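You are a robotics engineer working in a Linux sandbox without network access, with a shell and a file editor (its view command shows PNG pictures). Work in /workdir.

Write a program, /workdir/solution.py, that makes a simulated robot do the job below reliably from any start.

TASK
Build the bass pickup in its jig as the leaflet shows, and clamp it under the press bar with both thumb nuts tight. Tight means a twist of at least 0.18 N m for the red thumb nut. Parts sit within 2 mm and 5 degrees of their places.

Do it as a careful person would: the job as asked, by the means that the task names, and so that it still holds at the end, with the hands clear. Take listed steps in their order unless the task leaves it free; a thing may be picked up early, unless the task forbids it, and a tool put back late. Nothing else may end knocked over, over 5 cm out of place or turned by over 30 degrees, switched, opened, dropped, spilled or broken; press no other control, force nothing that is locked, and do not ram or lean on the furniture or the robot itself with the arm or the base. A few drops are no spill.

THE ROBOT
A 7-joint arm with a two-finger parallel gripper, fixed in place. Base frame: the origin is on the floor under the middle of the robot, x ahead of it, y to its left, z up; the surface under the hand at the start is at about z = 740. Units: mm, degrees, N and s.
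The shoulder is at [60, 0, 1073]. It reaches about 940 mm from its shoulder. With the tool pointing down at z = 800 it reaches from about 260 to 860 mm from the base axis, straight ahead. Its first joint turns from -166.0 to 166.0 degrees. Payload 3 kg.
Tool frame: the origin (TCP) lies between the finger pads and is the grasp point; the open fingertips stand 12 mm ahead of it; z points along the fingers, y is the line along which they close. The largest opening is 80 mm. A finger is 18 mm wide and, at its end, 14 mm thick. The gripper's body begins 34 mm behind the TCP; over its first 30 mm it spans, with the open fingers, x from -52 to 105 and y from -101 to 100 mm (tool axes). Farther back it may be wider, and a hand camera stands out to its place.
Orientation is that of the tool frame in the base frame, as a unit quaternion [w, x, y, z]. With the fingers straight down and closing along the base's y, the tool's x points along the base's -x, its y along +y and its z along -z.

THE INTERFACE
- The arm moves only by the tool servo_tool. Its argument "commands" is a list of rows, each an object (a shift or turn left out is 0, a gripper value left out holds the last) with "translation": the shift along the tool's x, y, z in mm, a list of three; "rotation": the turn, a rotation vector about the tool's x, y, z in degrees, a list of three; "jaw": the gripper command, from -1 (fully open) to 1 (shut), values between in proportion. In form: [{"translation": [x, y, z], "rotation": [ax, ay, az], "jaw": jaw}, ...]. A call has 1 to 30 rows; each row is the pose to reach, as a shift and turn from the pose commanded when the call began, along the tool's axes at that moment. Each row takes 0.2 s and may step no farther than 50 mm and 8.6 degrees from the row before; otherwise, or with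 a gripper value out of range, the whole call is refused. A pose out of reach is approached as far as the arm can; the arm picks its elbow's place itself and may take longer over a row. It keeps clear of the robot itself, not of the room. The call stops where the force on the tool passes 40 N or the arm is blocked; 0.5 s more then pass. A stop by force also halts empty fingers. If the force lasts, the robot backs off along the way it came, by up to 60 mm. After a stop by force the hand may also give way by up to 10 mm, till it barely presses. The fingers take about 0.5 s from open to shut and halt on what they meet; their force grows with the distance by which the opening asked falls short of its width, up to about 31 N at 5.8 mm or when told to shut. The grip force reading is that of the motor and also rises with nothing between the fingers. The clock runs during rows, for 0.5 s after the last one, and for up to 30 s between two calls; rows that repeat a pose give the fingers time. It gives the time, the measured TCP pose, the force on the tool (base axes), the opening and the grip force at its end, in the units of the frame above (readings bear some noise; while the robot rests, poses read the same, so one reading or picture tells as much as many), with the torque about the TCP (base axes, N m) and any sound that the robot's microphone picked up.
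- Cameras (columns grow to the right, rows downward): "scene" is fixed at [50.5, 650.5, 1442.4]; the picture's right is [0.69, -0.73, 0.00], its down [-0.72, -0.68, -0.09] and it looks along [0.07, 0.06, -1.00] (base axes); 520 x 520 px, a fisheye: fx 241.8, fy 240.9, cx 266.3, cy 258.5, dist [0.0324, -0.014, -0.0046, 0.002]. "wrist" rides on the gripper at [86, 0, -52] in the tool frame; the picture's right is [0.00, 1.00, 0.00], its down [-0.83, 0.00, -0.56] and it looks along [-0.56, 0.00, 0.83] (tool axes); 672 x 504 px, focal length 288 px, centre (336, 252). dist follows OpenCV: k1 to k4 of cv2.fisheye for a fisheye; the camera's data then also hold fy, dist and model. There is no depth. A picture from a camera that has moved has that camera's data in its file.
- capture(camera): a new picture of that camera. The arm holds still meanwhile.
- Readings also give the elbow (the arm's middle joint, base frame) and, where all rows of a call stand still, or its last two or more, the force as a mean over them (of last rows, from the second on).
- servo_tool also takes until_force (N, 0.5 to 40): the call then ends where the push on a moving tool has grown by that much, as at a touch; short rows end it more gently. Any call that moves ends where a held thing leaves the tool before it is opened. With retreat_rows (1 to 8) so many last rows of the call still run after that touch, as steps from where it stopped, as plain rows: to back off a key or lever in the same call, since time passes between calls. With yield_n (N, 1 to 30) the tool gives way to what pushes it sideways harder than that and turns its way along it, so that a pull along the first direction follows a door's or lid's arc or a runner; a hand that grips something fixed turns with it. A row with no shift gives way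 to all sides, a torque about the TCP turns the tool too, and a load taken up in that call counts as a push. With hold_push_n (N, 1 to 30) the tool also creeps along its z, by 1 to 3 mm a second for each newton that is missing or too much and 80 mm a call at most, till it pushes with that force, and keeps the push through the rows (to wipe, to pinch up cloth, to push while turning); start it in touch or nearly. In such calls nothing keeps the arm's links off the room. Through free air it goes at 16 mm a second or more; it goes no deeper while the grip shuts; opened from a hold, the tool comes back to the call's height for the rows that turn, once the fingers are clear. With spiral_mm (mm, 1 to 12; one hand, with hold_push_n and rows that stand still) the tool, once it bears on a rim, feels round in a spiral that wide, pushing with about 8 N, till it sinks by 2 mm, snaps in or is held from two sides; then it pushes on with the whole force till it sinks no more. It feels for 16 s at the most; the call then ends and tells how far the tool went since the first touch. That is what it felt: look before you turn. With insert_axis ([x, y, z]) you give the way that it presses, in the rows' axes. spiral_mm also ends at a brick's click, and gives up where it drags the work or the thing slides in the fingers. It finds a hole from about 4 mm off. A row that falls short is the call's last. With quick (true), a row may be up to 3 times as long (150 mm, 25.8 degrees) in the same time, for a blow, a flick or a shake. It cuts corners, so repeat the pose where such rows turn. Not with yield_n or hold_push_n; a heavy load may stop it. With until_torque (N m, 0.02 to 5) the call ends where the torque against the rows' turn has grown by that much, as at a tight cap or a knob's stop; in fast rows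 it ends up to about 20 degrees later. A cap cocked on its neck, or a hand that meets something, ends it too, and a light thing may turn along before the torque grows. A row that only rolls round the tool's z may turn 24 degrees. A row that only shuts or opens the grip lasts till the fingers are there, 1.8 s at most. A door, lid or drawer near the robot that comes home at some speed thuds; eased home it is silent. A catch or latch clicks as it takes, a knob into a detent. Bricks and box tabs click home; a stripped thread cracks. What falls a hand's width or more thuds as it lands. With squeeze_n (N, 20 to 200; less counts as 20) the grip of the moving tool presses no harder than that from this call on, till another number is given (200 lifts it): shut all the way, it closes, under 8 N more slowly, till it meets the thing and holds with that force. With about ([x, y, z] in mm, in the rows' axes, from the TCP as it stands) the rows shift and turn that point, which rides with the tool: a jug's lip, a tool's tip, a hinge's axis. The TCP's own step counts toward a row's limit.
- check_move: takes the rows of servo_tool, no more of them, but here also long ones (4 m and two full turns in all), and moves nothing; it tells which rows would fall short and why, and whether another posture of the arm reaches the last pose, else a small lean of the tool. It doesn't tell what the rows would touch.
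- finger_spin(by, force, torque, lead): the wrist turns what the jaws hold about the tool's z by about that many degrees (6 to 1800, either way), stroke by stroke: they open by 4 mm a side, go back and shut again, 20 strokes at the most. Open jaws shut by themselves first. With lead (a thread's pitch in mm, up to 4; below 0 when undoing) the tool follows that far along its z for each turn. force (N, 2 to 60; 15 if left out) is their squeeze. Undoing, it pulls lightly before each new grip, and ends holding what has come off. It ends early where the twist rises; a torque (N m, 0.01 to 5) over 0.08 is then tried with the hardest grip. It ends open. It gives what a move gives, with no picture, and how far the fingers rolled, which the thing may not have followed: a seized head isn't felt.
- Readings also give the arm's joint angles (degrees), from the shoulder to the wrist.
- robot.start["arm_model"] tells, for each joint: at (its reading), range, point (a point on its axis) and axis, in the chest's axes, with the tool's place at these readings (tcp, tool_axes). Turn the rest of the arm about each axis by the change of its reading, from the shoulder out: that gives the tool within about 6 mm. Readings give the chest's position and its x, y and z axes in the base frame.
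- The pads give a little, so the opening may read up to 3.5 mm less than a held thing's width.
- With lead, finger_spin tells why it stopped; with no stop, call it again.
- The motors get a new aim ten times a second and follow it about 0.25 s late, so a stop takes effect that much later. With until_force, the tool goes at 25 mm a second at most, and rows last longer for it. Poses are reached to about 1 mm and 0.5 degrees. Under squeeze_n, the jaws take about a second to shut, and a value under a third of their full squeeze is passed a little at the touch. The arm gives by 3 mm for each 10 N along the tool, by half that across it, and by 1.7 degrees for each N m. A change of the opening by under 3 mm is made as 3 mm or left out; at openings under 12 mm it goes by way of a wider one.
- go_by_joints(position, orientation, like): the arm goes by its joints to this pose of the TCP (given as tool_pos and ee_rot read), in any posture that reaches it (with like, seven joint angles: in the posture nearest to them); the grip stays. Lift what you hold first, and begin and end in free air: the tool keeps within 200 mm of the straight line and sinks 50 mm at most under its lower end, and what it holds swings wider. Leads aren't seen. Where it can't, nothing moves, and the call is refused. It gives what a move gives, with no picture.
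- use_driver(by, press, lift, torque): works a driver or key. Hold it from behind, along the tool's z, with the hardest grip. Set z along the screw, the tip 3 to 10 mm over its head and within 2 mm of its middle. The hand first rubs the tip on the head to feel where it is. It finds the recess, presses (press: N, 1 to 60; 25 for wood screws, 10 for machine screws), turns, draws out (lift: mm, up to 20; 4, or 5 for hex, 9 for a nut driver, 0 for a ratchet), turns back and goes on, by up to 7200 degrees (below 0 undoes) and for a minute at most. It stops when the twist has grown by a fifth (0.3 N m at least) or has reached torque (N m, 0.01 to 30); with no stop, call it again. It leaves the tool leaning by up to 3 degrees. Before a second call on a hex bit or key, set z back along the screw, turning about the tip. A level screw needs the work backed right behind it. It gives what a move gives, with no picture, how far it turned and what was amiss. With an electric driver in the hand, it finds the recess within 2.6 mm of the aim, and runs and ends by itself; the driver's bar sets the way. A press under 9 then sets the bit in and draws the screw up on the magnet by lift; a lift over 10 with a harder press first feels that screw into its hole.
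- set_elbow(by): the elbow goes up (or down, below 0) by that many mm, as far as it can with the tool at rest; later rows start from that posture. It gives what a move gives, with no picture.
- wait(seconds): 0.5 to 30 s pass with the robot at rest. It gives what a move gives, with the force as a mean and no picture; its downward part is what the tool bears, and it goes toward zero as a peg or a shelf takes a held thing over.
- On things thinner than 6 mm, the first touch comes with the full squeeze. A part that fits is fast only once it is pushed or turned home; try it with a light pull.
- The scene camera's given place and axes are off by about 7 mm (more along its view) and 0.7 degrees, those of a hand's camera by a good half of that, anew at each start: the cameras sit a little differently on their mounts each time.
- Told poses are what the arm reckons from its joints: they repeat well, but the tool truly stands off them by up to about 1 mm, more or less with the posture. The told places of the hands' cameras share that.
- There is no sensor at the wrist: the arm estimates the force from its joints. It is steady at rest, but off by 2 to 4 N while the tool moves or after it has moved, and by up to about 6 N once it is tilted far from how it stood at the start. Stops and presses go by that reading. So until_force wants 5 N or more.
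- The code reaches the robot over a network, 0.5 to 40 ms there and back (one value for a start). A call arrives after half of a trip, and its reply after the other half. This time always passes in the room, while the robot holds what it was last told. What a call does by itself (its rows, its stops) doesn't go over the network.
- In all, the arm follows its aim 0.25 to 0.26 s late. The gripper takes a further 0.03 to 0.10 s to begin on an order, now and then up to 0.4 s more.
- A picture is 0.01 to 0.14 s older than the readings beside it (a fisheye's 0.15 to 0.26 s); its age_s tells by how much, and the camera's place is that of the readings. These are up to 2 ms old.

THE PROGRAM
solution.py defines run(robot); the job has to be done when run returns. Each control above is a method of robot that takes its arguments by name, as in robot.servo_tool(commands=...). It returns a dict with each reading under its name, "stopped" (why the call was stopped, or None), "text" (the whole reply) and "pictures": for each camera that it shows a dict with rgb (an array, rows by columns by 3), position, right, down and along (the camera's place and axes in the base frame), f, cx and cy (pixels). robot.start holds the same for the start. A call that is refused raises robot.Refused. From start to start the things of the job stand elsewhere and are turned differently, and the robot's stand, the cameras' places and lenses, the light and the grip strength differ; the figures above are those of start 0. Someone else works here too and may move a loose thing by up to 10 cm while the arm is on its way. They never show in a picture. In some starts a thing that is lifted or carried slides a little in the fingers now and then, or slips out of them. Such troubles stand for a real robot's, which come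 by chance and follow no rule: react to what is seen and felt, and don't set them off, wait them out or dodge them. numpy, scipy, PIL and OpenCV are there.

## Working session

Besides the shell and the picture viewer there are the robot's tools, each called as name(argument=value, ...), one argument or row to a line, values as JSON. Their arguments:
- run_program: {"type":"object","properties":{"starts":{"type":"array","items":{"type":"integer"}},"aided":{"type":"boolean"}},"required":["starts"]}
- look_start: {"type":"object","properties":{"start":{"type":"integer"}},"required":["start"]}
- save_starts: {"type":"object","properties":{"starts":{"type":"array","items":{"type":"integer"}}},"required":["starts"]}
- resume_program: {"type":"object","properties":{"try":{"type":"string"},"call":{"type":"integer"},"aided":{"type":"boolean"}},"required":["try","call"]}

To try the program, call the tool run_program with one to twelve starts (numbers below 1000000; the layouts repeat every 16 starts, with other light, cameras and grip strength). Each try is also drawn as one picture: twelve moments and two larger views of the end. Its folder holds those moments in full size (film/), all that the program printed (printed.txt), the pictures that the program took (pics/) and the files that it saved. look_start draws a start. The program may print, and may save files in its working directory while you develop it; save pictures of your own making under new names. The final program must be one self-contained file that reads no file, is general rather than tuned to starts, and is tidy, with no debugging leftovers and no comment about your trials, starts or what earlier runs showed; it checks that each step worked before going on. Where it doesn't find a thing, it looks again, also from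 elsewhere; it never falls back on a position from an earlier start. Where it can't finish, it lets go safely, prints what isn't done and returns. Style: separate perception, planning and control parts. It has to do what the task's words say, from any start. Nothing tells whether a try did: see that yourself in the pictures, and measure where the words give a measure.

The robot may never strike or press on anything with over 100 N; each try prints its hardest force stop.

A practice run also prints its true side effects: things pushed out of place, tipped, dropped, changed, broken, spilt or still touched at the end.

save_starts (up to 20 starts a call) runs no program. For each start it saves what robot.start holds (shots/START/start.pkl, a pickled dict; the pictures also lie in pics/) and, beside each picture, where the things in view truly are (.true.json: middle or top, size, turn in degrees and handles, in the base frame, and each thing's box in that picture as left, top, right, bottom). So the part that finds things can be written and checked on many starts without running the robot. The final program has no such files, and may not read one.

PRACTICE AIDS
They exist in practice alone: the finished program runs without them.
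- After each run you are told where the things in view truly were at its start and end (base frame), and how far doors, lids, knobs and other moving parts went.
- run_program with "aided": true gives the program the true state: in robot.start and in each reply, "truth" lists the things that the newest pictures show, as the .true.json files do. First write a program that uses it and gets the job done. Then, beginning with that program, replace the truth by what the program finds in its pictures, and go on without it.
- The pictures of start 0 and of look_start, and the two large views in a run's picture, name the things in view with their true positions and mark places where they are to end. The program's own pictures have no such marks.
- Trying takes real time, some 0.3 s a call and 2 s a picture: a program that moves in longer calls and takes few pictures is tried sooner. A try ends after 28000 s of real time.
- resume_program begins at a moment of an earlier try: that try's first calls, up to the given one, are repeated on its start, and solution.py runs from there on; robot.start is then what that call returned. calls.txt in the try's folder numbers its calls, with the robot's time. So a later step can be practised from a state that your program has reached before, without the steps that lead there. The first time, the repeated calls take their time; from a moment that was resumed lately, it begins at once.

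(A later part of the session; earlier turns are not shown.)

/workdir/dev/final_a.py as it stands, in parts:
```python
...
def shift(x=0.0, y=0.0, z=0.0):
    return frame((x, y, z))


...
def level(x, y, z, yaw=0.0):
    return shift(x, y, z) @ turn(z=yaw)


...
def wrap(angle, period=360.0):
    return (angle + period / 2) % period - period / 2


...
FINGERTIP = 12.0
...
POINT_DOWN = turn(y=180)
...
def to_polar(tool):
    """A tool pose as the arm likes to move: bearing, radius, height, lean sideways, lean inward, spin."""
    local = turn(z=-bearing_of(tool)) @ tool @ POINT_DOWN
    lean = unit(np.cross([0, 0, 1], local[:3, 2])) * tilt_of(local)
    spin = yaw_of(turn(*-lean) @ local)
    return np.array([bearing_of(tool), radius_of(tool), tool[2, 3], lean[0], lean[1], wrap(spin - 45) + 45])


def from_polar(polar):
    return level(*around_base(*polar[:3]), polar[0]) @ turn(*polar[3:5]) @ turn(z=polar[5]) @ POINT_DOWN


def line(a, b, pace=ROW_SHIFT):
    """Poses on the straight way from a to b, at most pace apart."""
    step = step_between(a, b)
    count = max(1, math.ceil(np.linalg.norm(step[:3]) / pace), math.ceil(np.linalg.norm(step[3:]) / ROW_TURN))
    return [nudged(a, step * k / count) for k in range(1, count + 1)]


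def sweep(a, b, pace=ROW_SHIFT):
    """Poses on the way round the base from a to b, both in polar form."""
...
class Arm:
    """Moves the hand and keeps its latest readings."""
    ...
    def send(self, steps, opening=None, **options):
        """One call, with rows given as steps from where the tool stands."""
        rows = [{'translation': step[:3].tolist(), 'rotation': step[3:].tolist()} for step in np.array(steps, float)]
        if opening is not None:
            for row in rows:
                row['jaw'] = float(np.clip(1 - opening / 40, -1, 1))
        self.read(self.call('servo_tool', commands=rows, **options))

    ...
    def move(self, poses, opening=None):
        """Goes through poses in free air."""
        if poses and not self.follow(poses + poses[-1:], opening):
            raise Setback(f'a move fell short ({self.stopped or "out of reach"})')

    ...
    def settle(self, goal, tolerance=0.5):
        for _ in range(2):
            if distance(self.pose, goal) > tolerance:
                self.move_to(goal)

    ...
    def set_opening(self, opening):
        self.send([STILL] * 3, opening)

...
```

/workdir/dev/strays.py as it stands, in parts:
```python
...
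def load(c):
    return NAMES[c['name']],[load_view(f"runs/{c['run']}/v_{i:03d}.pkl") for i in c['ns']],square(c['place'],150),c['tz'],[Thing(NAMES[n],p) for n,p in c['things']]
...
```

```bash
cd /workdir; grep -h "twist\|strokes\|rolled" runs/029_start13[4-7]/log.txt | cut -c1-400 | head -24
```

```text
       * t538 [694.1 418.3 809.6] F [0.1 0.  2.3] o 40.0 ['fingers rolled: 1070.0', 'strokes: 7']
       * t599 [695.  418.5 805.6] F [ 0.2 -1.8  2.2] o 38.9 ['fingers rolled: 900.0', 'strokes: 6']
       * t622 [695.4 418.4 805.1] F [ 0.2 -0.5  1.8] o 38.9 ['fingers rolled: 135.0', 'strokes: 3', 'stopped: the twist at the wrist rose to the torque asked for']
       * t771 [694.9 282.4 808.9] F [-0.5 -1.1  0.8] o 38.9 ['fingers rolled: 1090.0', 'strokes: 7']
       * t832 [695.  282.8 806.2] F [-0.9 -0.9  1.1] o 38.9 ['fingers rolled: 900.0', 'strokes: 6']
       * t856 [695.  282.6 805.7] F [ 0.4 -0.5  0.4] o 38.9 ['fingers rolled: 135.0', 'strokes: 3', 'stopped: the twist at the wrist rose to the torque asked for']
       * t539 [408.8 644.4 810.8] F [-0.2 -1.   0.4] o 39.8 ['fingers rolled: 1090.0', 'strokes: 7']
       * t599 [408.1 644.9 808.4] F [-0.2 -0.1 -0.3] o 38.8 ['fingers rolled: 900.0', 'strokes: 6']
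       * t632 [408.5 644.8 807.9] F [ 0.5  0.3 -0.1] o 38.8 ['fingers rolled: 216.0', 'strokes: 4', 'stopped: the twist at the wrist rose to the torque asked for']
       * t719 [504.1 549.6 809.5] F [ 0.  -0.3  0.6] o 39.4 ['fingers rolled: 1100.0', 'strokes: 7']
       * t778 [504.2 549.  806.4] F [-1.   0.7 -0.8] o 40.3 ['fingers rolled: 900.0', 'strokes: 6']
       * t810 [504.2 548.9 806.2] F [ 0.3 -0.1  0.2] o 39.8 ['fingers rolled: 184.0', 'strokes: 4', 'stopped: the twist at the wrist rose to the torque asked for']
       * t493 [644.7 418.1 810.3] F [-0.1 -0.2 -0.1] o 39.9 ['fingers rolled: 1080.0', 'strokes: 7']
       * t563 [644.8 417.7 807. ] F [ 0.4 -0.5 -1.6] o 38.8 ['fingers rolled: 1070.0', 'strokes: 7']
       * t585 [644.4 417.4 806.8] F [-0.2 -0.6  0. ] o 38.8 ['fingers rolled: 46.0', 'strokes: 2', 'stopped: the twist at the wrist rose to the torque asked for']
       * t670 [644.8 282.  810.9] F [ 1.4 -0.7  2.6] o 38.8 ['fingers rolled: 1090.0', 'strokes: 7']
       * t730 [644.8 281.7 808.2] F [ 0.9 -0.5 -0.3] o 38.8 ['fingers rolled: 900.0', 'strokes: 6']
       * t773 [643.8 280.4 809. ] F [ 1.4 -0.2 -0.3] o 25.1 ['fingers rolled: 240.0', 'strokes: 7', 'stopped: the arm has no room for the strokes']
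       * t542 [644.6 369.1 809.6] F [ 0.1 -2.9  0.1] o 38.7 ['fingers rolled: 1080.0', 'strokes: 7']
       * t603 [644.7 368.5 806.4] F [-0.2 -1.6  0.2] o 38.7 ['fingers rolled: 900.0', 'strokes: 6']
       * t636 [644.8 368.5 805.7] F [ 2.  -0.3  0. ] o 38.5 ['fingers rolled: 135.0', 'strokes: 4', 'stopped: the twist at the wrist rose to the torque asked for']
       * t724 [644.9 233.  809.3] F [ 0.3 -1.9  1.8] o 38.7 ['fingers rolled: 1100.0', 'strokes: 7']
       * t786 [644.4 232.8 806.4] F [ 1.7 -0.2  0.4] o 38.7 ['fingers rolled: 900.0', 'strokes: 6']
       * t810 [645.5 231.6 806.2] F [1.2 0.9 0.1] o 38.7 ['fingers rolled: 135.0', 'strokes: 3', 'stopped: the twist at the wrist rose to the torque asked for']
```

```bash
cd /workdir; cat dev/build.py; grep -l "torque" dev/x*.py dev/t*.py; echo; cat dev/x9.py | head -70; sed -n 228,234p src/00_head.py; sed -n 1,30p src/40_plan.py
```

```text
"""build.py [extra.py ...]: solution.py = src/*.py + extras"""
import sys; sys.path.insert(0,'/workdir/dev')
from util import source
open('/workdir/solution.py','w').write(source()+''.join('\n\n'+open(f).read() for f in sys.argv[1:]))
compile(open('/workdir/solution.py').read(),'solution.py','exec')
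dev/x3.py
dev/x4.py
dev/x5.py
dev/x7.py
dev/x8.py
dev/x9.py
dev/xpick.py

import pickle
def nut(arm):
    r = arm.robot.capture(camera='wrist')
    return min([t for t in r['truth'] if 'nut' in t['name']], key=lambda t: math.dist(t['centre'][:2], arm.pose[:2, 3]))['yaw']
def run(robot):
    arm = Arm(robot); data = {}; where = np.array([645.8, 407.6, 807.0])
    def goto(spin):
        arm.set_opening(42)
        goal = from_polar(np.r_[to_polar(level(*where) @ POINT_DOWN)[:3], 0, 0, spin])
        up = shift(z=10) @ arm.pose
        arm.move(line(arm.pose, up) + sweep(to_polar(up), to_polar(shift(z=10) @ goal)) + line(shift(z=10) @ goal, goal, 5)); arm.settle(goal)
    def stroke(name, step, count, look=True):
        out = []
        for _ in range(count):
            arm.send([np.r_[0, 0, 0, 0, 0, step * r] for r in (1, 1)]); out.append((arm.joints[6], arm.torque[2], nut(arm) if look else 0))
            if look and step > 0 and len(out) > 1 and abs(wrap(out[-1][2] - out[-2][2])) < 0.35 * step: break
        data[name] = np.array(out); pickle.dump(data, open('data.pkl', 'wb'))
        if look: print(name, ' '.join('%.0f' % y for a, t, y in out), flush=True)
        return len(out) < count
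    for k in range(6):
        goto(185); arm.set_opening(0)
        if k == 0: print([l for l in arm.text.split('\n') if 'grip' in l])
        if stroke(f'run{k}', 7, 37): break
    for k in range(3):
        goto(60); arm.set_opening(0); stroke(f'undo{k}', -15, 4)
        goto(185); stroke(f'idle{k}', 3, 12, False); arm.set_opening(0); stroke(f'do{k}', 3, 30)
    for k in range(5):
        goto(185); stroke(f'free{k}', 5, 12, False); arm.set_opening(0); stroke(f'slip{k}', 5, 48, False); print('after stroke', nut(arm))
    arm.set_opening(42)
            rectangle(81.95, 18, 5, 0, 12, 6) + [hole(s * STUD_X, 0, 3.6, 12, 16) for s in SIDES],
            [slab(82, 18, 0, 12)])
NUT = Shape('thumb nut', [cylinder(0, 0, 12.4, 5.3, 14.6, 48), hole(0, 0, 3.2, 15, 24)],
            [slab(13, 13, 0, 15)], round=True, roughness=0.3)
HOLDER = Shape('magnet holder',
               rectangle(72, 38, 4, 0, 16.5, 6)
               + [hole(x, s * 20, 5.2, 16.5) for x in (-54, -18, 18, 54) for s in SIDES],


# How high above a part's foot the fingers end when it is taken to be fitted: low enough to hold it, high enough to
# set it in between its neighbours.
GRIP_HEIGHT = {PLATE: 0.6, COIL: 9.0, COIL_ON_EDGE: 9.0, MAGNET: 11.0, COVER: 6.0, BAR: 3.0, NUT: 4.5}
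LEANS = (0, 10, -10, 20, -20, 28, -28, 35, -35, 45, -45)
LEAST_GAP = 1.5
ROOMY = 9.0                       # a wider gap than this is no better
MOST_LEAN = 31.0                  # leaning farther toward the camera, the hand would set it on the bench
NEAR = 220.0                      # parts this near to one that can't be got at are cleared away
SAFE_HEIGHT = 27.0                # above the bench, a hand passes over any loose thing, wherever it has been put
CARRY_HEIGHT = SAFE_HEIGHT + 2
CARRY_PACE = 25.0                 # the longest step of a row with a part in the fingers


@dataclass
class Grasp:
    tool: np.ndarray              # in the part's frame
    opening: float


def finger_edge(point, yaw, lean):
    """The tool pose at which the lowest edge of the fingertips lies at this point."""
    return pointing_down(point, yaw, lean) @ shift(-9 * np.sign(lean), 0, -FINGERTIP)


def grip(shape, height, offset=0.0, lean=0.0, roll=0.0, spare=14.0):
    """A grasp across a part, at offset along it, whose fingers end at this height over its foot."""
    opening = 2 * shape.half[1] + spare
    tool = shift(offset) @ turn(x=roll) @ pointing_down((0, 0, 0), 0, lean) @ shift(z=6 - FINGERTIP)
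```

```bash
cd /workdir; ls runs | awk -F_ '{print $1}' | uniq -c | tr '\n' ' '; echo; sed -n '340,350p;396,408p' runs/032_start158/calls.txt; awk '$4=="capture" && $1>400{printf "%s ", $1}' runs/032_start158/calls.txt; ls runs/032_start158/pics | tail -12
```

```text
      1 002       2 003       1 004       8 005       8 006       1 007       1 008       1 009       1 010       1 011       1 012       4 013       1 014      12 015       1 016       1 017      12 018      12 019      10 020      10 021      12 022       1 023      12 024       1 025       1 026      12 027       1 028      12 029      12 030       1 031      12 032 
340 468.7 s servo_tool
341 469.6 s servo_tool
342 469.7 s capture
343 470.6 s servo_tool
344 471.5 s servo_tool
345 473.7 s servo_tool
346 533.7 s finger_spin
347 607.5 s finger_spin
348 608.6 s servo_tool
349 613.2 s servo_tool
350 613.3 s capture
396 683.2 s capture
397 685.8 s servo_tool
398 747.3 s finger_spin
399 822.9 s finger_spin
400 824.0 s servo_tool
401 828.6 s servo_tool
402 828.6 s capture
403 829.6 s servo_tool
404 829.6 s capture
405 833.7 s servo_tool
406 835.8 s servo_tool
407 836.7 s servo_tool
408 837.6 s servo_tool
402 404 997 999 1001 1003 426_wrist.json
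426_wrist.png
430_wrist.json
430_wrist.png
436_wrist.json
436_wrist.png
439_wrist.json
439_wrist.png
447_wrist.json
447_wrist.png
449_wrist.json
449_wrist.png
```

```bash
cd /workdir; ls runs/*/data.pkl; for r in $(ls runs/*/data.pkl); do d=$(dirname $r); echo $d; head -c 1500 $d/printed.txt; done 2>/dev/null | tail -60; cat dev/x8.py | head -40; cat dev/util.py | head -30
```

```text
runs/014_start17/data.pkl
runs/016_start26/data.pkl
runs/017_start26/data.pkl
runs/023_start101/data.pkl
after finger_spin -170.0
idle -158/-8/0 -154/-7/0 -151/-4/0 -147/-1/0 -143/-7/0 -140/-28/0 -136/-11/0 -133/-12/0 -129/-12/0 -126/-10/0 -122/-16/0 -118/-11/0 -115/-10/0 -112/-13/0 -108/-1/0 -104/-15/0
first -99/-8/-170 -94/-8/-170 -88/0/-170 -84/23/-172 -79/-9/-173 -73/0/-173 -68/10/-173 -62/-11/-173 -58/1/-174 -52/-2/-174 -47/-9/-174 -42/9/-174 -36/-28/-174 -31/-9/-174 -26/2/-175 -21/-16/-175 -16/-8/-175 -10/-6/-175 -5/6/-175 0/8/-176 5/19/-176 11/1/-176 16/-2/-176 21/9/-176
undo0 -63/-13/-169 -77/-16/-154 -90/-15/-139 -103/-8/-124 -116/-4/-109 -130/1/-94
idle0 -157/-6/0 -154/0/0 -150/0/0 -147/-5/0 -144/-10/0 -140/-7/0 -136/-16/0 -133/-21/0
do0 h4.5 -129/-22/-97 -125/-23/-101 -122/-11/-104 -118/-20/-109 -115/-25/-112 -111/-16/-116 -108/-15/-120 -104/-17/-124 -100/-10/-128 -97/-9/-131 -94/-8/-135 -90/-9/-139 -87/-18/-143 -83/-8/-147 -80/-13/-150 -76/-17/-154 -73/3/-157 -69/0/-161 -66/6/-164 -62/7/-167 -59/27/-170 -55/15/-171 -52/5/-171 -48/1/-171 -45/-2/-171 -41/4/-171 -38/5/-171 -34/4/-171 -31/7/-172 -28/5/-174 -24/-8/-174 -20/-17/-175 -17/-4/-175 -13/-2/-175 -10/-18/-175 -6/4/-175 -3/6/-175 0/19/-175 4/7/-176 8/2/-176 11/9/-176 15/-8/-176 18/-17/-176 22/-4/-176
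undo1 -64/-33/-169 -77/-1/-154 -90/-23/-139 -103/-9/-124 -116/-4/-109 -130/-13/-94
idle1 -157/-10/0 -154/-6/0 -150/-6/0 -146/-26/0 -143/-20/0 -140/-13/0 -136/-14/0 -132/-19/0
do1 h1.5 -129/-3/-97 -126/-16/-100 -122/-7/-104 -119/-13/-108 -115/-5/-112 -111/-10/-115 -107/-16/-120 -104/-13/-123 -100/-11/-127 -97/-16/-131 runs/016_start26
[645.1  32.2 807.3] -152.0
undo0 -152 -152 -151 -151 -151 -151 -150 -150
do0 -150 -150 -151 -151 -151 -151 -151 -151 -151 -151 -151 -151 -151 -152 -152 -152 -152 -152 -152 -152 -152 -152 -152 -152 -152 -153 -153 -153 -153 -153 -153 -153 -153 -153 -153 -153 -153 -153 -153 -154
undo1 -153 -153 -153 -153 -153 -152 -152 -152
do1 -152 -152 -152 -152 -152 -152 -152 -152 -152 -153 -153 -153 -153 -153 -153 -153 -153 -153 -153 -154 -154 -154 -154 -154 -154 -154 -154 -154 -154 -154 -154 -154 -154 -155 -155 -155 -155 -155 -155 -155
undo2 -155 -154 -154 -154 -154 -154 -153 -153
do2 -153 -153 -153 -154 -154 -154 -154 -154 -154 -154 -154 -154 -154 -154 -154 -154 -154 -155 -155 -155 -155 -155 -155 -155 -155 -155 -155 -155 -155 -155 -155 -155 -156 -156 -156 -156 -156 -156 -156 -156
undo3 -156 -156 -155 -155 -155 -155 -154 -154
do3 -154 -154 -155 -155 -155 -155 -155 -155 -155 -155 -155 -155 -155 -155 -155 -155 -155 -156 -156 -156 -156 -156 -156 -156 -156 -156 -156 -157 -157 -157 -157 -157 -157 -157 -157 -157 -157 -157 -157 -157
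fast -157 -157 -157
slow -158 -159 -159
x+ -159 -159 -159 -160
[ 1.6 -3.2 -0.7] 24.7
x- -160 -160 -160 -160
[-2.6 -4.6  0.1] 25.0
y -160 -160 -160 -160
[12.4 -1.4 -1.9] 25.0
runs/017_start26
run0 -174 176 166 156 146 136 126 116 106 96 87 77 66 56 47 37 26 17 7 -3 -13 -22 -32 -42 -51 -60
run1 -70 -80 -91 -101 -111 -121 -131 -141 -151 -161 -171 179 169 159 149 139 129 119 109 99 89 79 68 58 48 38
run2 28 18 8 -2 -12 -22 -32 -42 -52 -62 -72 -82 -92 -102 -112 -122 -132 -142 -152 -162 -172 178 168 158 149 138
run3 129 119 109 99 89 79 69 59 50 40 30 20 10 1 -9 -19 -29 -39 -49 -59 -69 -79 -88 -98 -108 -118
run4 -128 -128
undo0 -117 -102 -86 -72
do0 -75 -78 -81 -84 -87 -90 -93 -96 -99 -102 -105 -108 -111 -114 -117 -120 -123 -125 -128 -131 -133 -135 -135
undo1 -120 -105 -90 -75
do1 -78 -80 -83 -86 -89 -92 -96 -99 -101 -104 -107 -110 -113 -116 -119 -122 -124 -127 -129 -132 -134 -136 -137
undo2 -137 -134 -118 -103
do2 -106 -109 -112 -115 -118 -121 -124 -127 -129 -132 -134 -136 -137
undo3 -137 -133 -118 -103
do3 -106 -109 -111 -115 -116
undo4 -101 -86 -71 -56
do4 -59 -63 -65 -68 -71 -74 -77 -80 -84 -87 -90 -92 -95 -98 -101 -105 -108 -110 -113 -116 -119 -121 -122
runs/023_start101
['grip_width: 25.0', 'gripper_force: 21.0']
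run0 -107 -114 -122 -129 -135 -142 -149 -155 -163 -169 -176 178 171 164 157 151 144 137 130 124 117 110 103 96 89 82 75 68 61 54 47 40 33 26 19 12 5
run1 -2 -9 -16 -23 -30 -37 -44 -51 -58 -65 -73 -79 -87 -93 -100 -107 -115 -121 -129 -136 -143 -150 -156 -163 -171 -178 175 168 161 154 147 140 133 126 119 112 105
run2 98 91 84 77 70 64 56 50 42 35 28 21 14 7 1 -6 -14 -20 -27 -34 -41 -48 -55 -62 -69 -76 -83 -90 -97 -104 -111 -118 -125 -132 -139 -146 -153
run3 -160 -167 -174 179 172 165 158 151 143 137 129 122 116 108 101 94 87 80 73 66 59 52 45 38 31 24 17 10 3 -4 -11 -18 -25 -32 -39 -46 -53
run4 -60 -66 -67
undo0 -54 -39 -24 -9
do0 -13 -16 -19 -22 -25 -28 -31 -34 -37 -40 -43 -46 -49 -52 -55 -58 -61 -64 -66 -69 -72 -75 -77 -77
undo1 -77 -71 -56 -41
do1 -44 -47 -50 -53 -56 -59 -62 -64 -67 -70 -73 -75 -77 -77
undo2 -77 -71 -56 -41
do2 -44 -47 -50 -53 -56 -59 -62 -65 -67 -70 -73 -75 -77 -77
after stroke -81.0
after stroke -85.0
after stroke -88.0
after stroke -90.0
after stroke -93.0
import pickle
def nut(arm):
    r = arm.robot.capture(camera='wrist')
    return min([t for t in r['truth'] if 'nut' in t['name']], key=lambda t: math.dist(t['centre'][:2], arm.pose[:2, 3]))['yaw']
def run(robot):
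    arm = Arm(robot); data = {}; where = np.array([645.1, 32.2, 807.3])
    def goto(spin):
        arm.set_opening(42)
        goal = from_polar(np.r_[to_polar(level(*where) @ POINT_DOWN)[:3], 0, 0, spin])
        up = shift(z=10) @ arm.pose
        arm.move(line(arm.pose, up) + sweep(to_polar(up), to_polar(shift(z=10) @ goal)) + line(shift(z=10) @ goal, goal, 5)); arm.settle(goal)
    def stroke(name, step, count, look=True):
        out = []
        for _ in range(count):
            arm.send([np.r_[0, 0, 0, 0, 0, step * r] for r in (0.5, 1, 1)]); out.append((arm.joints[6], arm.torque[2], nut(arm) if look else 0))
            if look and step > 0 and len(out) > 1 and abs(wrap(out[-1][2] - out[-2][2])) < 0.35 * step: break
        data[name] = np.array(out); pickle.dump(data, open('data.pkl', 'wb'))
        if look: print(name, ' '.join('%.0f' % y for a, t, y in out), flush=True)
        return len(out) < count
    for k in range(6):
        goto(185); arm.set_opening(0)
        if stroke(f'run{k}', 10, 26): break
    for k in range(5):
        goto(60); arm.set_opening(0); stroke(f'undo{k}', -15, 4)
        goto(185); stroke(f'idle{k}', 3, 12, False); arm.set_opening(0); stroke(f'do{k}', 3, 30)
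    arm.set_opening(42)
import glob, pickle, sys, numpy as np, cv2
sys.path.insert(0, '/workdir/dev')
from sheet import sheet
def source(names=None):
    return ''.join(open(f).read() for f in sorted(glob.glob('/workdir/src/*.py')) if names is None or any(n in f for n in names))
def load_lib(g):
    import types
    m = types.ModuleType('lib'); sys.modules['lib'] = m
    open('/tmp/lib.py', 'w').write(source())
    exec(compile(source(), '/tmp/lib.py', 'exec'), m.__dict__)
    g.update({k: v for k, v in m.__dict__.items() if not k.startswith('__')}); return m
def draw(view, things, scale=3, margin=25, solids=(), gamma=0.8, full=False, text=None):
    import lib
    pts = [lib.Edges(view, s, p, solids).pixels for s, p in things]
    allp = np.vstack(pts) if pts else np.zeros((0, 2))
    if full or not len(allp): lo, hi = np.array([0, 0]), np.array([672, 504])
    else: lo = np.maximum(allp.min(0) - margin, 0).astype(int); hi = np.minimum(allp.max(0) + margin, [672, 504]).astype(int)
    im = cv2.resize((255 * (view.image[lo[1]:hi[1], lo[0]:hi[0]].clip(0, 255) / 255) ** gamma).astype(np.uint8), None, fx=scale, fy=scale, interpolation=cv2.INTER_CUBIC)
    for k, uv in enumerate(pts):
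        for a in (uv - lo + 0.5) * scale - 0.5: cv2.circle(im, (int(a[0] * 16), int(a[1] * 16)), int(8 + 5 * scale), [(0, 255, 0), (255, 0, 255), (0, 255, 255)][k % 3], -1, cv2.LINE_AA, 4)
    if text: cv2.putText(im, text, (3, 14), 0, 0.5, (255, 255, 0), 1, cv2.LINE_AA)
    return im
def load_view(path, camera=None):
    import lib
    d = pickle.load(open(path, 'rb'))
    if 'png' in d: d['rgb'] = cv2.imdecode(d['png'], 1)
    if camera is None:
        camera = lib.Camera(); camera.mount = d['mount']
    return lib.View(d, d['tool'], d['opening'], camera)
```

```bash
cd /workdir; cat > dev/x10.py <<'EOF'
import pickle
def nut(arm):
    r = arm.robot.capture(camera='wrist')
    return min([t for t in r['truth'] if 'nut' in t['name']], key=lambda t: math.dist(t['centre'][:2], arm.pose[:2, 3]))['yaw']
def run(robot):
    arm = Arm(robot); data = {}
    nuts = [t for t in robot.capture(camera='wrist')['truth'] if 'nut' in t['name']]
    print(nuts)
    c = min(nuts, key=lambda t: t['centre'][0])['centre']
    foot = c[2] - 7.5
    def goto(spin, height=4.5):
        arm.set_opening(42)
        where = np.array([c[0], c[1], foot + height + FINGERTIP])
        goal = from_polar(np.r_[to_polar(level(*where) @ POINT_DOWN)[:3], 0, 0, spin])
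        up = shift(z=max(0, goal[2, 3] + 15 - arm.pose[2, 3])) @ arm.pose
        arm.move(line(arm.pose, up) + sweep(to_polar(up), to_polar(shift(z=15) @ goal)) + line(shift(z=15) @ goal, goal, 5)); arm.settle(goal)
    def stroke(name, step, count, look=True, **options):
        out = []
        for _ in range(count):
            arm.send([np.r_[0, 0, 0, 0, 0, step * r] for r in (1, 1)], **options); out.append((arm.joints[6], arm.torque[2], nut(arm) if look else 0, arm.opening))
            if look and step > 0 and len(out) > 1 and abs(wrap(out[-1][2] - out[-2][2])) < 0.35 * step: break
        data[name] = np.array(out); pickle.dump(data, open('data.pkl', 'wb'))
        if look: print(name, ' '.join('%.0f' % o[2] for o in out), flush=True)
        return len(out) < count
    goto(185); arm.set_opening(0); print([l for l in arm.text.split('\n') if 'grip' in l], arm.pose[:3, 3], nut(arm))
    stroke('first', 5, 20)
    for k in range(2):
        goto(60); arm.set_opening(0); stroke(f'undo{k}', -15, 4)
        goto(185); stroke(f'idle{k}', 3, 12, False); arm.set_opening(0); stroke(f'do{k}', 3, 30)
    for k, height in enumerate((4.5, 1.0, 8.0, 11.0, 4.5)):
        goto(185, height); stroke(f'free{k}', 5, 12, False); arm.set_opening(0)
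        grip_read = [l for l in arm.text.split('\n') if 'grip' in l]
        stroke(f'slip{k}', 5, 48, False)
        p = data[f'slip{k}'][:, 1].reshape(-1, 6).mean(0) - data[f'free{k}'][:, 1].mean()
        print(height, grip_read, 'profile', np.round(p, 2), 'after stroke', nut(arm), flush=True)
    arm.set_opening(42)
EOF
python3 dev/build.py dev/x10.py; grep -n "^def sweep\|^def level\|^FINGERTIP" src/*.py
```

```text
src/00_head.py:41:def level(x, y, z, yaw=0.0):
src/00_head.py:275:FINGERTIP = 12.0
src/30_reach.py:81:def sweep(a, b, pace=ROW_SHIFT):
```

resume_program(
  try="032_start158",
  call=404,
  aided=true,
)

```text
start 158: the program ran to its end; ended at 1280 s after 483 calls; force stops 0; side effects: none; picture: runs/033_start158/film.png
truly, at the start (base frame, mm): brass baseplate middle [266.0, 463.0, 752.0], turned -117.0 degrees; wound coil middle [393.0, 680.0, 747.0], turned -38.0 degrees; wound coil middle [410.0, 447.0, 747.0], turned 27.0 degrees; rod magnet middle [499.0, 647.0, 749.0], turned 105.0 degrees; rod magnet middle [421.0, 531.0, 749.0], turned 173.0 degrees; rod magnet middle [724.0, 373.0, 749.0], turned -51.0 degrees; rod magnet middle [729.0, 266.0, 749.0], turned -24.0 degrees; rod magnet middle [759.0, 422.0, 749.0], turned 173.0 degrees; rod magnet middle [561.0, 622.0, 749.0], turned -168.0 degrees; rod magnet middle [797.0, 313.0, 749.0], turned 131.0 degrees; rod magnet middle [444.0, 415.0, 749.0], turned 78.0 degrees; pickup cover shell middle [277.0, 771.0, 748.0], turned 114.0 degrees; press bar middle [576.0, 271.0, 746.0], turned -27.0 degrees; red thumb nut middle [520.0, 399.0, 747.0], turned -38.0 degrees; red thumb nut middle [856.0, 389.0, 747.0], turned -5.0 degrees; plate rest middle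 [264.0, 530.0, 745.0], turned -13.0 degrees
truly, at the end (base frame, mm): brass baseplate middle [527.0, 527.0, 762.0], turned -45.0 degrees; pickup cover shell middle [527.0, 526.0, 767.0], turned 135.0 degrees; press bar middle [526.0, 527.0, 784.0], turned -45.0 degrees; red thumb nut middle [479.0, 575.0, 798.0], turned -38.0 degrees; red thumb nut middle [575.0, 479.0, 798.0], turned 24.0 degrees; plate rest middle [264.0, 530.0, 745.0], turned -13.0 degrees; pickup leaflet middle [700.0, 722.0, 873.0], turned -50.0 degrees; magnet holder middle [661.0, 343.0, 748.0], turned -45.0 degrees
[{'name': 'red thumb nut', 'centre': [479.0, 575.0, 798.0], 'size': [26.0, 26.0, 15.0], 'yaw': -8.0, 'tilt': 0, 'foot_top_z': [790.0, 805.0]}, {'name': 'red thumb nut', 'centre': [575.0, 479.0, 798.0], 'size': [26.0, 26.0, 15.0], 'yaw': 24.0, 'tilt': 0, 'foot_top_z': [790.0, 805.0]}]
['grip_width: 25.2', 'gripper_force: 20.1'] [478.2 574.9 807.1] -8.0
first -12 -13
undo0 -6 9 24 39
do0 36 33 30 27 24 21 18 15 12 9 6 3 0 -3 -6 -9 -12 -14 -17 -19 -20
undo1 -6 9 24 39
do1 36 33 30 27 24 21 18 15 12 9 6 3 0 -3 -6 -9 -12 -14 -17 -19 -21 -21
4.5 ['grip_width: 24.9', 'gripper_force: 20.7'] profile [-0.    0.14  0.1   0.08  0.05  0.02] after stroke -26.0
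1.0 ['grip_width: 25.3', 'gripper_force: 20.8'] profile [-0.07 -0.02  0.1   0.06  0.05 -0.01] after stroke -31.0
8.0 ['grip_width: 25.3', 'gripper_force: 21.5'] profile [0.07 0.04 0.11 0.2  0.18 0.13] after stroke -34.0
11.0 ['grip_width: 25.1', 'gripper_force: 21.2'] profile [ 0.07  0.06 -0.01  0.17  0.19  0.1 ] after stroke -36.0
4.5 ['grip_width: 25.2', 'gripper_force: 20.7'] profile [ 0.08  0.01 -0.02  0.03  0.18  0.08] after stroke -38.0
```

```bash
cd /workdir; python3 dev/build.py; cmp solution.py dev/final_a.py && echo restored
cat > dev/t42.py <<'EOF'
import pickle, numpy as np
np.set_printoptions(precision=2, suppress=True, linewidth=200)
for run in ('023_start101', '033_start158'):
    d = pickle.load(open(f'runs/{run}/data.pkl', 'rb')); print(run)
    for k in d:
        if k.startswith('slip'):
            s, f = d[k], d['free' + k[4:]]
            print(k, 'idle %.2f sd %.2f' % (f[:, 1].mean(), f[:, 1].std()), s[:, 1].reshape(-1, 6).mean(0) - f[:, 1].mean(), 'by lobe', s[:, 1].reshape(-1, 6).mean(1) - f[:, 1].mean(), 'open', s[:, 3].reshape(-1, 6).mean(0) if s.shape[1] > 3 else '')
    for k in d:
        if k.startswith('do'):
            s = d[k]; print(k, 'base %.2f' % s[:-8, 1].mean(), ' '.join('%.0f:%.2f' % (r[2], r[1] - s[:-8, 1].mean()) for r in s[-8:]))
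EOF
python3 dev/t42.py; ls runs/033_start158/pics | sed -n '1,6p'; ls runs/032_start158/pics | sed -n '1,400p' | tail -30 | tr '\n' ' '
```

```text
restored
023_start101
slip0 idle 0.09 sd 0.07 [ 0.01 -0.05  0.14  0.14  0.1   0.07] by lobe [0.05 0.06 0.06 0.13 0.13 0.   0.07 0.05] open 
slip1 idle 0.09 sd 0.03 [ 0.02 -0.02 -0.05  0.08  0.03  0.04] by lobe [ 0.06  0.09  0.05 -0.05 -0.01  0.09 -0.02 -0.08] open 
slip2 idle 0.08 sd 0.08 [ 0.05 -0.02 -0.08  0.    0.12  0.09] by lobe [-0.01  0.05  0.07 -0.02  0.03  0.    0.04  0.05] open 
slip3 idle 0.02 sd 0.06 [ 0.07  0.04 -0.07 -0.11  0.13  0.13] by lobe [ 0.02  0.18  0.03  0.01 -0.04  0.04 -0.02  0.03] open 
slip4 idle 0.05 sd 0.06 [ 0.09  0.08  0.04 -0.03  0.02  0.16] by lobe [0.08 0.01 0.08 0.03 0.01 0.07 0.11 0.09] open 
do0 base -0.03 -61:0.07 -64:0.07 -66:0.19 -69:0.12 -72:0.17 -75:0.27 -77:0.32 -77:0.18
do1 base 0.08 -62:0.08 -64:0.08 -67:0.07 -70:0.10 -73:0.14 -75:0.16 -77:0.33 -77:0.25
do2 base 0.17 -62:0.02 -65:0.05 -67:-0.01 -70:-0.01 -73:-0.02 -75:-0.03 -77:0.12 -77:0.08
033_start158
slip0 idle 0.08 sd 0.06 [-0.    0.14  0.1   0.08  0.05  0.02] by lobe [ 0.01  0.06  0.08  0.07  0.08 -0.    0.1   0.13] open [24.83 24.76 25.09 25.29 25.3  25.16]
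slip1 idle 0.10 sd 0.05 [-0.07 -0.02  0.1   0.06  0.05 -0.01] by lobe [-0.02  0.02  0.04 -0.05 -0.    0.09  0.02  0.04] open [25.21 24.95 24.89 25.2  25.33 25.4 ]
slip2 idle 0.03 sd 0.07 [0.07 0.04 0.11 0.2  0.18 0.13] by lobe [0.12 0.14 0.1  0.12 0.17 0.09 0.14 0.1 ] open [25.21 25.04 24.6  24.77 25.12 25.29]
slip3 idle 0.05 sd 0.05 [ 0.07  0.06 -0.01  0.17  0.19  0.1 ] by lobe [0.11 0.04 0.09 0.09 0.1  0.11 0.1  0.13] open [25.1  24.84 24.55 24.5  24.6  25.01]
slip4 idle 0.07 sd 0.06 [ 0.08  0.01 -0.02  0.03  0.18  0.08] by lobe [0.01 0.08 0.07 0.07 0.09 0.02 0.12 0.02] open [25.3  25.3  25.1  24.75 24.83 25.17]
do0 base 0.06 -3:-0.02 -6:0.13 -9:0.06 -12:0.06 -14:0.05 -17:0.11 -19:0.13 -20:0.22
do1 base 0.05 -6:0.09 -9:-0.14 -12:0.10 -14:0.16 -17:0.19 -19:0.10 -21:0.23 -21:0.24
450_wrist.json
450_wrist.png
451_wrist.json
451_wrist.png
455_wrist.json
455_wrist.png
396_wrist.json 396_wrist.png 399_wrist.json 399_wrist.png 404_wrist.json 404_wrist.png 406_wrist.json 406_wrist.png 409_wrist.json 409_wrist.png 411_wrist.json 411_wrist.png 414_wrist.json 414_wrist.png 417_wrist.json 417_wrist.png 420_wrist.json 420_wrist.png 426_wrist.json 426_wrist.png 430_wrist.json 430_wrist.png 436_wrist.json 436_wrist.png 439_wrist.json 439_wrist.png 447_wrist.json 447_wrist.png 449_wrist.json 449_wrist.png 
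```

```bash
cd /workdir; tail -3 runs/032_start158/calls.txt; cat > dev/x11.py <<'EOF'
import pickle
def nut(arm):
    r = arm.robot.capture(camera='wrist')
    return min([t for t in r['truth'] if 'nut' in t['name']], key=lambda t: math.dist(t['centre'][:2], arm.pose[:2, 3]))['yaw']
def run(robot):
    np.set_printoptions(precision=2, suppress=True, linewidth=200)
    arm = Arm(robot); data = {}
    nuts = sorted([t for t in robot.capture(camera='wrist')['truth'] if 'nut' in t['name']], key=lambda t: t['centre'][0])
    print([t['yaw'] for t in nuts])
    def goto(c, spin, height=4.5, offset=0.0):
        arm.set_opening(42)
        where = np.array([c[0], c[1], c[2] - 7.5 + height + FINGERTIP])
        goal = from_polar(np.r_[to_polar(level(*where) @ POINT_DOWN)[:3], 0, 0, spin]) @ shift(offset)
        up = shift(z=max(0, goal[2, 3] + 25 - arm.pose[2, 3])) @ arm.pose
        arm.move(line(arm.pose, up) + sweep(to_polar(up), to_polar(shift(z=25) @ goal)) + line(shift(z=25) @ goal, goal, 8)); arm.settle(goal)
    def stroke(step, count, **options):
        out = []
        for _ in range(count):
            arm.send([np.r_[0, 0, 0, 0, 0, step * r] for r in (1, 1)], **options); out.append((arm.torque[2], arm.opening, *arm.force))
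        return np.array(out)
    a, b = nuts[0]['centre'], nuts[1]['centre']
    # can the hardest grip undo them as the program left them?
    for c in (b, a):
        goto(c, 60); idle = stroke(-3, 10)[:, 0].mean(); before = nut(arm); arm.set_opening(0)
        s = stroke(-3, 20); print('undo', before, '->', nut(arm), s[:, 0] - idle, flush=True)
    # twist while moving
    for shut in (False, True):
        for limit in (0.15, 0.25, 0.35, 0.5, 0.7):
            res = []
            goto(a, 185)
            if shut: arm.set_opening(0)
            for _ in range(4):
                before = arm.joints[6]
                arm.send([np.r_[0, 0, 0, 0, 0, 3 * r] for r in range(1, 21)], until_torque=limit)
                res.append((round(abs(arm.joints[6] - before)), bool(arm.stopped)))
            print('shut' if shut else 'idle', limit, res, nut(arm), flush=True)
    # fresh grips
    goto(a, 185); idle = stroke(3, 15)[:, 0].mean(); out = []
    for k in range(12):
        arm.set_opening(0); out.append(stroke(3, 6)[:, 0] - idle); arm.set_opening(33)
    print('fresh', np.mean(out, 0), 'peaks', np.max(out, 1), nut(arm), flush=True)
    # the pads' edges
    for offset in (0, 7, 9, 11, -7, -9, -11):
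        goto(a, 185, 4.5, offset); idle = stroke(5, 12, about=[-offset, 0, 0])[:, 0].mean(); arm.set_opening(0)
        s = stroke(5, 36, about=[-offset, 0, 0])
        print('offset', offset, s[:, 0].reshape(-1, 6).mean(0) - idle, 'open', s[:, 1].reshape(-1, 6).mean(0), 'F', np.abs(s[:, 2:]).max(0), nut(arm), flush=True)
    arm.set_opening(42)
EOF
python3 dev/build.py dev/x11.py
```

```text
1299 1793.3 s servo_tool
1300 1794.4 s servo_tool
1301 1795.9 s servo_tool
```

resume_program(
  try="032_start158",
  call=1301,
  aided=true,
)

```text
start 158: the program crashed; ended at 2368 s after 391 calls; force stops 3, the hardest at 45 N; side effects: bp nut0 is still touched; picture: runs/034_start158/film.png
truly, at the start (base frame, mm): brass baseplate middle [266.0, 463.0, 752.0], turned -117.0 degrees; wound coil middle [393.0, 680.0, 747.0], turned -38.0 degrees; wound coil middle [410.0, 447.0, 747.0], turned 27.0 degrees; rod magnet middle [499.0, 647.0, 749.0], turned 105.0 degrees; rod magnet middle [421.0, 531.0, 749.0], turned 173.0 degrees; rod magnet middle [724.0, 373.0, 749.0], turned -51.0 degrees; rod magnet middle [729.0, 266.0, 749.0], turned -24.0 degrees; rod magnet middle [759.0, 422.0, 749.0], turned 173.0 degrees; rod magnet middle [561.0, 622.0, 749.0], turned -168.0 degrees; rod magnet middle [797.0, 313.0, 749.0], turned 131.0 degrees; rod magnet middle [444.0, 415.0, 749.0], turned 78.0 degrees; pickup cover shell middle [277.0, 771.0, 748.0], turned 114.0 degrees; press bar middle [576.0, 271.0, 746.0], turned -27.0 degrees; red thumb nut middle [520.0, 399.0, 747.0], turned -38.0 degrees; red thumb nut middle [856.0, 389.0, 747.0], turned -5.0 degrees; plate rest middle [264.0, 530.0, 745.0], turned -13.0 degrees
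truly, at the end (base frame, mm): brass baseplate middle [527.0, 527.0, 762.0], turned -45.0 degrees; pickup cover shell middle [527.0, 526.0, 767.0], turned 135.0 degrees; press bar middle [526.0, 527.0, 784.0], turned -45.0 degrees; red thumb nut middle [479.0, 575.0, 798.0], turned -41.0 degrees; red thumb nut middle [575.0, 479.0, 798.0], turned 2.0 degrees; plate rest middle [264.0, 530.0, 745.0], turned -13.0 degrees; pickup leaflet middle [700.0, 722.0, 873.0], turned -50.0 degrees; magnet holder middle [661.0, 343.0, 748.0], turned -45.0 degrees
.06  0.01 -0.06 -0.17 -0.15 -0.24 -0.05 -0.22 -0.06 -0.1  -0.01 -0.09  0.01]
undo -35.0 -> -32.0 [-0.06  0.06  0.01  0.02  0.01 -0.19 -0.18 -0.18 -0.14 -0.04 -0.18 -0.02 -0.08 -0.07  0.04 -0.14 -0.36 -0.3  -0.29 -0.14]
idle 0.15 [(54, False), (33, True), (54, False), (3, True)] -32.0
idle 0.25 [(54, False), (53, False), (54, False), (54, False)] -32.0
idle 0.35 [(53, False), (55, False), (54, False), (54, False)] -32.0
idle 0.5 [(54, False), (53, False), (54, False), (54, False)] -32.0
idle 0.7 [(54, False), (54, False), (54, False), (54, False)] -32.0
shut 0.15 [(2, True), (12, True), (1, True), (0, True)] -32.0
shut 0.25 [(21, True), (2, True), (1, True), (21, True)] -32.0
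shut 0.35 [(53, False), (53, False), (54, False), (55, False)] -34.0
shut 0.5 [(53, False), (54, False), (54, False), (55, False)] -37.0
shut 0.7 [(54, False), (54, False), (53, False), (55, False)] -39.0
fresh [0.09 0.07 0.09 0.06 0.11 0.08] peaks [0.19 0.18 0.25 0.26 0.21 0.17 0.06 0.22 0.24 0.31 0.18 0.1 ] -42.0
offset 0 [0.16 0.03 0.07 0.02 0.05 0.21] open [25.18 25.3  25.3  25.1  24.77 24.8 ] F [3.2 3.5 2. ] -43.0
offset 7 [0.15 0.19 0.12 0.12 0.14 0.16] open [7.9  7.78 6.37 4.07 4.07 3.87] F [20.7 32.8  9.3] -42.0
Traceback (most recent call last):
  File "solution.py", line 1934, in run
    goto(a, 185, 4.5, offset); idle = stroke(5, 12, about=[-offset, 0, 0])[:, 0].mean(); arm.set_opening(0)
    ~~~~^^^^^^^^^^^^^^^^^^^^^
  File "solution.py", line 1905, in goto
    arm.move(line(arm.pose, up) + sweep(to_polar(up), to_polar(shift(z=25) @ goal)) + line(shift(z=25) @ goal, goal, 8)); arm.settle(goal)
                                                                                                                          ~~~~~~~~~~^^^^^^
  File "solution.py", line 1389, in settle
    self.move_to(goal)
    ~~~~~~~~~~~~^^^^^^
  File "solution.py", line 1384, in move_to
    self.move(line(self.pose, goal, pace), opening)
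    ~~~~~~~~~^^^^^^^^^^^^^^^^^^^^^^^^^^^^^^^^^^^^^^
  File "solution.py", line 1381, in move
    raise Setback(f'a move fell short ({self.stopped or "out of reach"})')
<run_path>.Setback: a move fell short (stopped in row 2: the force on the tool passed its limit at 40 N (the readings are from after the stop); the commanded pose is now the measured one)
```

```bash
cd /workdir; python3 dev/build.py; cmp solution.py dev/final_a.py && echo restored
```

```text
restored
```

```bash
cd /workdir; head -c 700 runs/034_start158/printed.txt; echo; sed -n '300,335p' runs/032_start168/calls.txt | tr '\n' ';'; echo; grep -h "stops so far" runs/029_*/log.txt runs/027_*/log.txt | sed 's/.*\(stops so far[^]]*\).*/\1/' | sort | uniq -c | head -5
cat > /tmp/peek.py <<'EOF'
def run(robot):
    print(robot.start['text'])
EOF
cp /tmp/peek.py solution.py
```

```text
[-35.0, -2.0]
undo -2.0 -> 1.0 [-0.4  -0.26 -0.17  0.01  0.01 -0.04 -0.01 -0.06  0.01 -0.06 -0.17 -0.15 -0.24 -0.05 -0.22 -0.06 -0.1  -0.01 -0.09  0.01]
undo -35.0 -> -32.0 [-0.06  0.06  0.01  0.02  0.01 -0.19 -0.18 -0.18 -0.14 -0.04 -0.18 -0.02 -0.08 -0.07  0.04 -0.14 -0.36 -0.3  -0.29 -0.14]
idle 0.15 [(54, False), (33, True), (54, False), (3, True)] -32.0
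idle 0.25 [(54, False), (53, False), (54, False), (54, False)] -32.0
idle 0.35 [(53, False), (55, False), (54, False), (54, False)] -32.0
idle 0.5 [(54, False), (53, False), (54, False), (54, False)] -32.0
idle 0.7 [(54, False), (54, False), (54, False), (54, False)] -32.0
shut 0.15 [(2, True), (12, True), (1, True), (0, True)] -32.0
shu
300 430.7 s servo_tool;301 431.7 s servo_tool;302 431.7 s capture;303 434.0 s servo_tool;304 494.7 s finger_spin;305 563.5 s finger_spin;306 583.0 s finger_spin;307 584.1 s servo_tool;308 585.2 s servo_tool;309 585.2 s capture;310 586.2 s servo_tool;311 586.2 s capture;312 589.3 s servo_tool;313 589.3 s capture;314 592.2 s servo_tool;315 592.2 s capture;316 593.6 s servo_tool;317 594.9 s servo_tool;318 594.9 s capture;319 598.5 s servo_tool;320 599.5 s servo_tool;321 599.5 s capture;322 600.4 s servo_tool;323 601.4 s servo_tool;324 604.1 s servo_tool;325 665.8 s finger_spin;326 725.1 s finger_spin;327 748.3 s finger_spin;328 749.4 s servo_tool;329 754.0 s servo_tool;330 754.0 s capture;331 754.9 s servo_tool;332 754.9 s capture;333 759.6 s servo_tool;334 761.7 s servo_tool;335 762.6 s servo_tool;
```

resume_program(
  try="032_start168",
  call=303,
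)

```text
start 168: the program ran to its end; ended at 434 s after 0 calls; force stops 1, the hardest at 40 N; side effects: bp nut0 is still touched; picture: runs/035_start168/film.png
truly, at the start (base frame, mm): brass baseplate middle [492.0, 286.0, 746.0], turned 14.0 degrees; wound coil middle [744.0, 399.0, 747.0], turned 98.0 degrees; wound coil middle [512.0, 464.0, 747.0], turned 152.0 degrees; rod magnet middle [526.0, 135.0, 749.0], turned 28.0 degrees; rod magnet middle [723.0, 251.0, 749.0], turned 98.0 degrees; rod magnet middle [517.0, -49.0, 749.0], turned 178.0 degrees; rod magnet middle [678.0, -34.0, 749.0], turned 158.0 degrees; rod magnet middle [603.0, -16.0, 749.0], turned -65.0 degrees; rod magnet middle [498.0, 370.0, 749.0], turned -165.0 degrees; rod magnet middle [511.0, 19.0, 749.0], turned 110.0 degrees; rod magnet middle [725.0, 189.0, 749.0], turned 41.0 degrees; pickup cover shell middle [466.0, 564.0, 748.0], turned 31.0 degrees; press bar middle [790.0, -79.0, 746.0], turned 87.0 degrees; red thumb nut middle [584.0, 235.0, 747.0], turned 124.0 degrees; red thumb nut middle [475.0, 113.0, 747.0], turned -9.0 degrees; magnet holder middle [610.0, 125.0, 748.0], turned -90.0 degrees
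truly, at the end (base frame, mm): pickup cover shell middle [645.0, 350.0, 767.0], turned -90.0 degrees; press bar middle [645.0, 350.0, 784.0], turned 90.0 degrees; red thumb nut middle [645.0, 418.0, 804.0], turned 154.0 degrees; plate rest middle [585.0, 550.0, 745.0], turned -90.0 degrees; pickup leaflet middle [898.0, 418.0, 873.0], turned -85.0 degrees; magnet holder middle [610.0, 125.0, 748.0], turned -90.0 degrees
time_s: 434.0
tool_pos: [644.9, 418.3, 812.7]
ee_rot: [0.0, -0.707, 0.707, -0.001]
contact_force: [2.2, 0.0, 1.2]
wrist_torque: [0.14, 0.29, -0.28]
grip_width: 25.1
gripper_force: 28.0
joint angles: [47.0, 50.0, -14.4, 83.4, 14.6, 48.4, -62.2]
elbow: [275.0, 201.0, 1215.1]
joints allow a turn about the tool's z of: [200.0, -170.0]
chest position: [-0.0, -0.2, 1073.0]
chest axes: [[1.0, 0.0, 0.0], [0.0, 1.0, 0.0], [0.0, 0.0, 1.0]]
stops so far: 1, the hardest at 40 N
stopped in row 9: the force on the tool changed by as much as was asked; the commanded pose now lies on the row's line, as far along as the tool got
```

resume_program(
  try="032_start168",
  call=327,
)

```text
start 168: the program ran to its end; ended at 748 s after 0 calls; force stops 0; side effects: none; picture: runs/036_start168/film.png
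truly, at the start (base frame, mm): brass baseplate middle [492.0, 286.0, 746.0], turned 14.0 degrees; wound coil middle [744.0, 399.0, 747.0], turned 98.0 degrees; wound coil middle [512.0, 464.0, 747.0], turned 152.0 degrees; rod magnet middle [526.0, 135.0, 749.0], turned 28.0 degrees; rod magnet middle [723.0, 251.0, 749.0], turned 98.0 degrees; rod magnet middle [517.0, -49.0, 749.0], turned 178.0 degrees; rod magnet middle [678.0, -34.0, 749.0], turned 158.0 degrees; rod magnet middle [603.0, -16.0, 749.0], turned -65.0 degrees; rod magnet middle [498.0, 370.0, 749.0], turned -165.0 degrees; rod magnet middle [511.0, 19.0, 749.0], turned 110.0 degrees; rod magnet middle [725.0, 189.0, 749.0], turned 41.0 degrees; pickup cover shell middle [466.0, 564.0, 748.0], turned 31.0 degrees; press bar middle [790.0, -79.0, 746.0], turned 87.0 degrees; red thumb nut middle [584.0, 235.0, 747.0], turned 124.0 degrees; red thumb nut middle [475.0, 113.0, 747.0], turned -9.0 degrees; magnet holder middle [610.0, 125.0, 748.0], turned -90.0 degrees
truly, at the end (base frame, mm): brass baseplate middle [645.0, 350.0, 762.0], turned 90.0 degrees; pickup cover shell middle [645.0, 350.0, 767.0], turned -90.0 degrees; press bar middle [645.0, 350.0, 784.0], turned 90.0 degrees; red thumb nut middle [645.0, 282.0, 798.0], turned -25.0 degrees; magnet holder middle [610.0, 125.0, 748.0], turned -90.0 degrees; pickup leaflet middle [898.0, 418.0, 873.0], turned -85.0 degrees; plate rest middle [585.0, 550.0, 745.0], turned -90.0 degrees
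time_s: 748.3
tool_pos: [644.7, 282.6, 808.5]
ee_rot: [-0.003, 0.33, 0.944, 0.008]
contact_force: [1.4, 0.7, 0.1]
mean force: [1.1, 0.82, 0.21]
wrist_torque: [0.17, 0.24, -0.29]
grip_width: 38.8
gripper_force: 0.1
joint angles: [32.0, 38.6, -6.7, 104.0, 8.3, 37.4, 58.7]
elbow: [286.9, 129.9, 1269.1]
chest position: [-0.0, -0.2, 1073.0]
chest axes: [[1.0, 0.0, 0.0], [0.0, 1.0, 0.0], [0.0, 0.0, 1.0]]
stops so far: 1, the hardest at 40 N
fingers rolled: 135.0
strokes: 3
stopped: the twist at the wrist rose to the torque asked for
```

```bash
cd /workdir; python3 dev/build.py; cmp solution.py dev/final_a.py && echo restored
```

```text
restored
```

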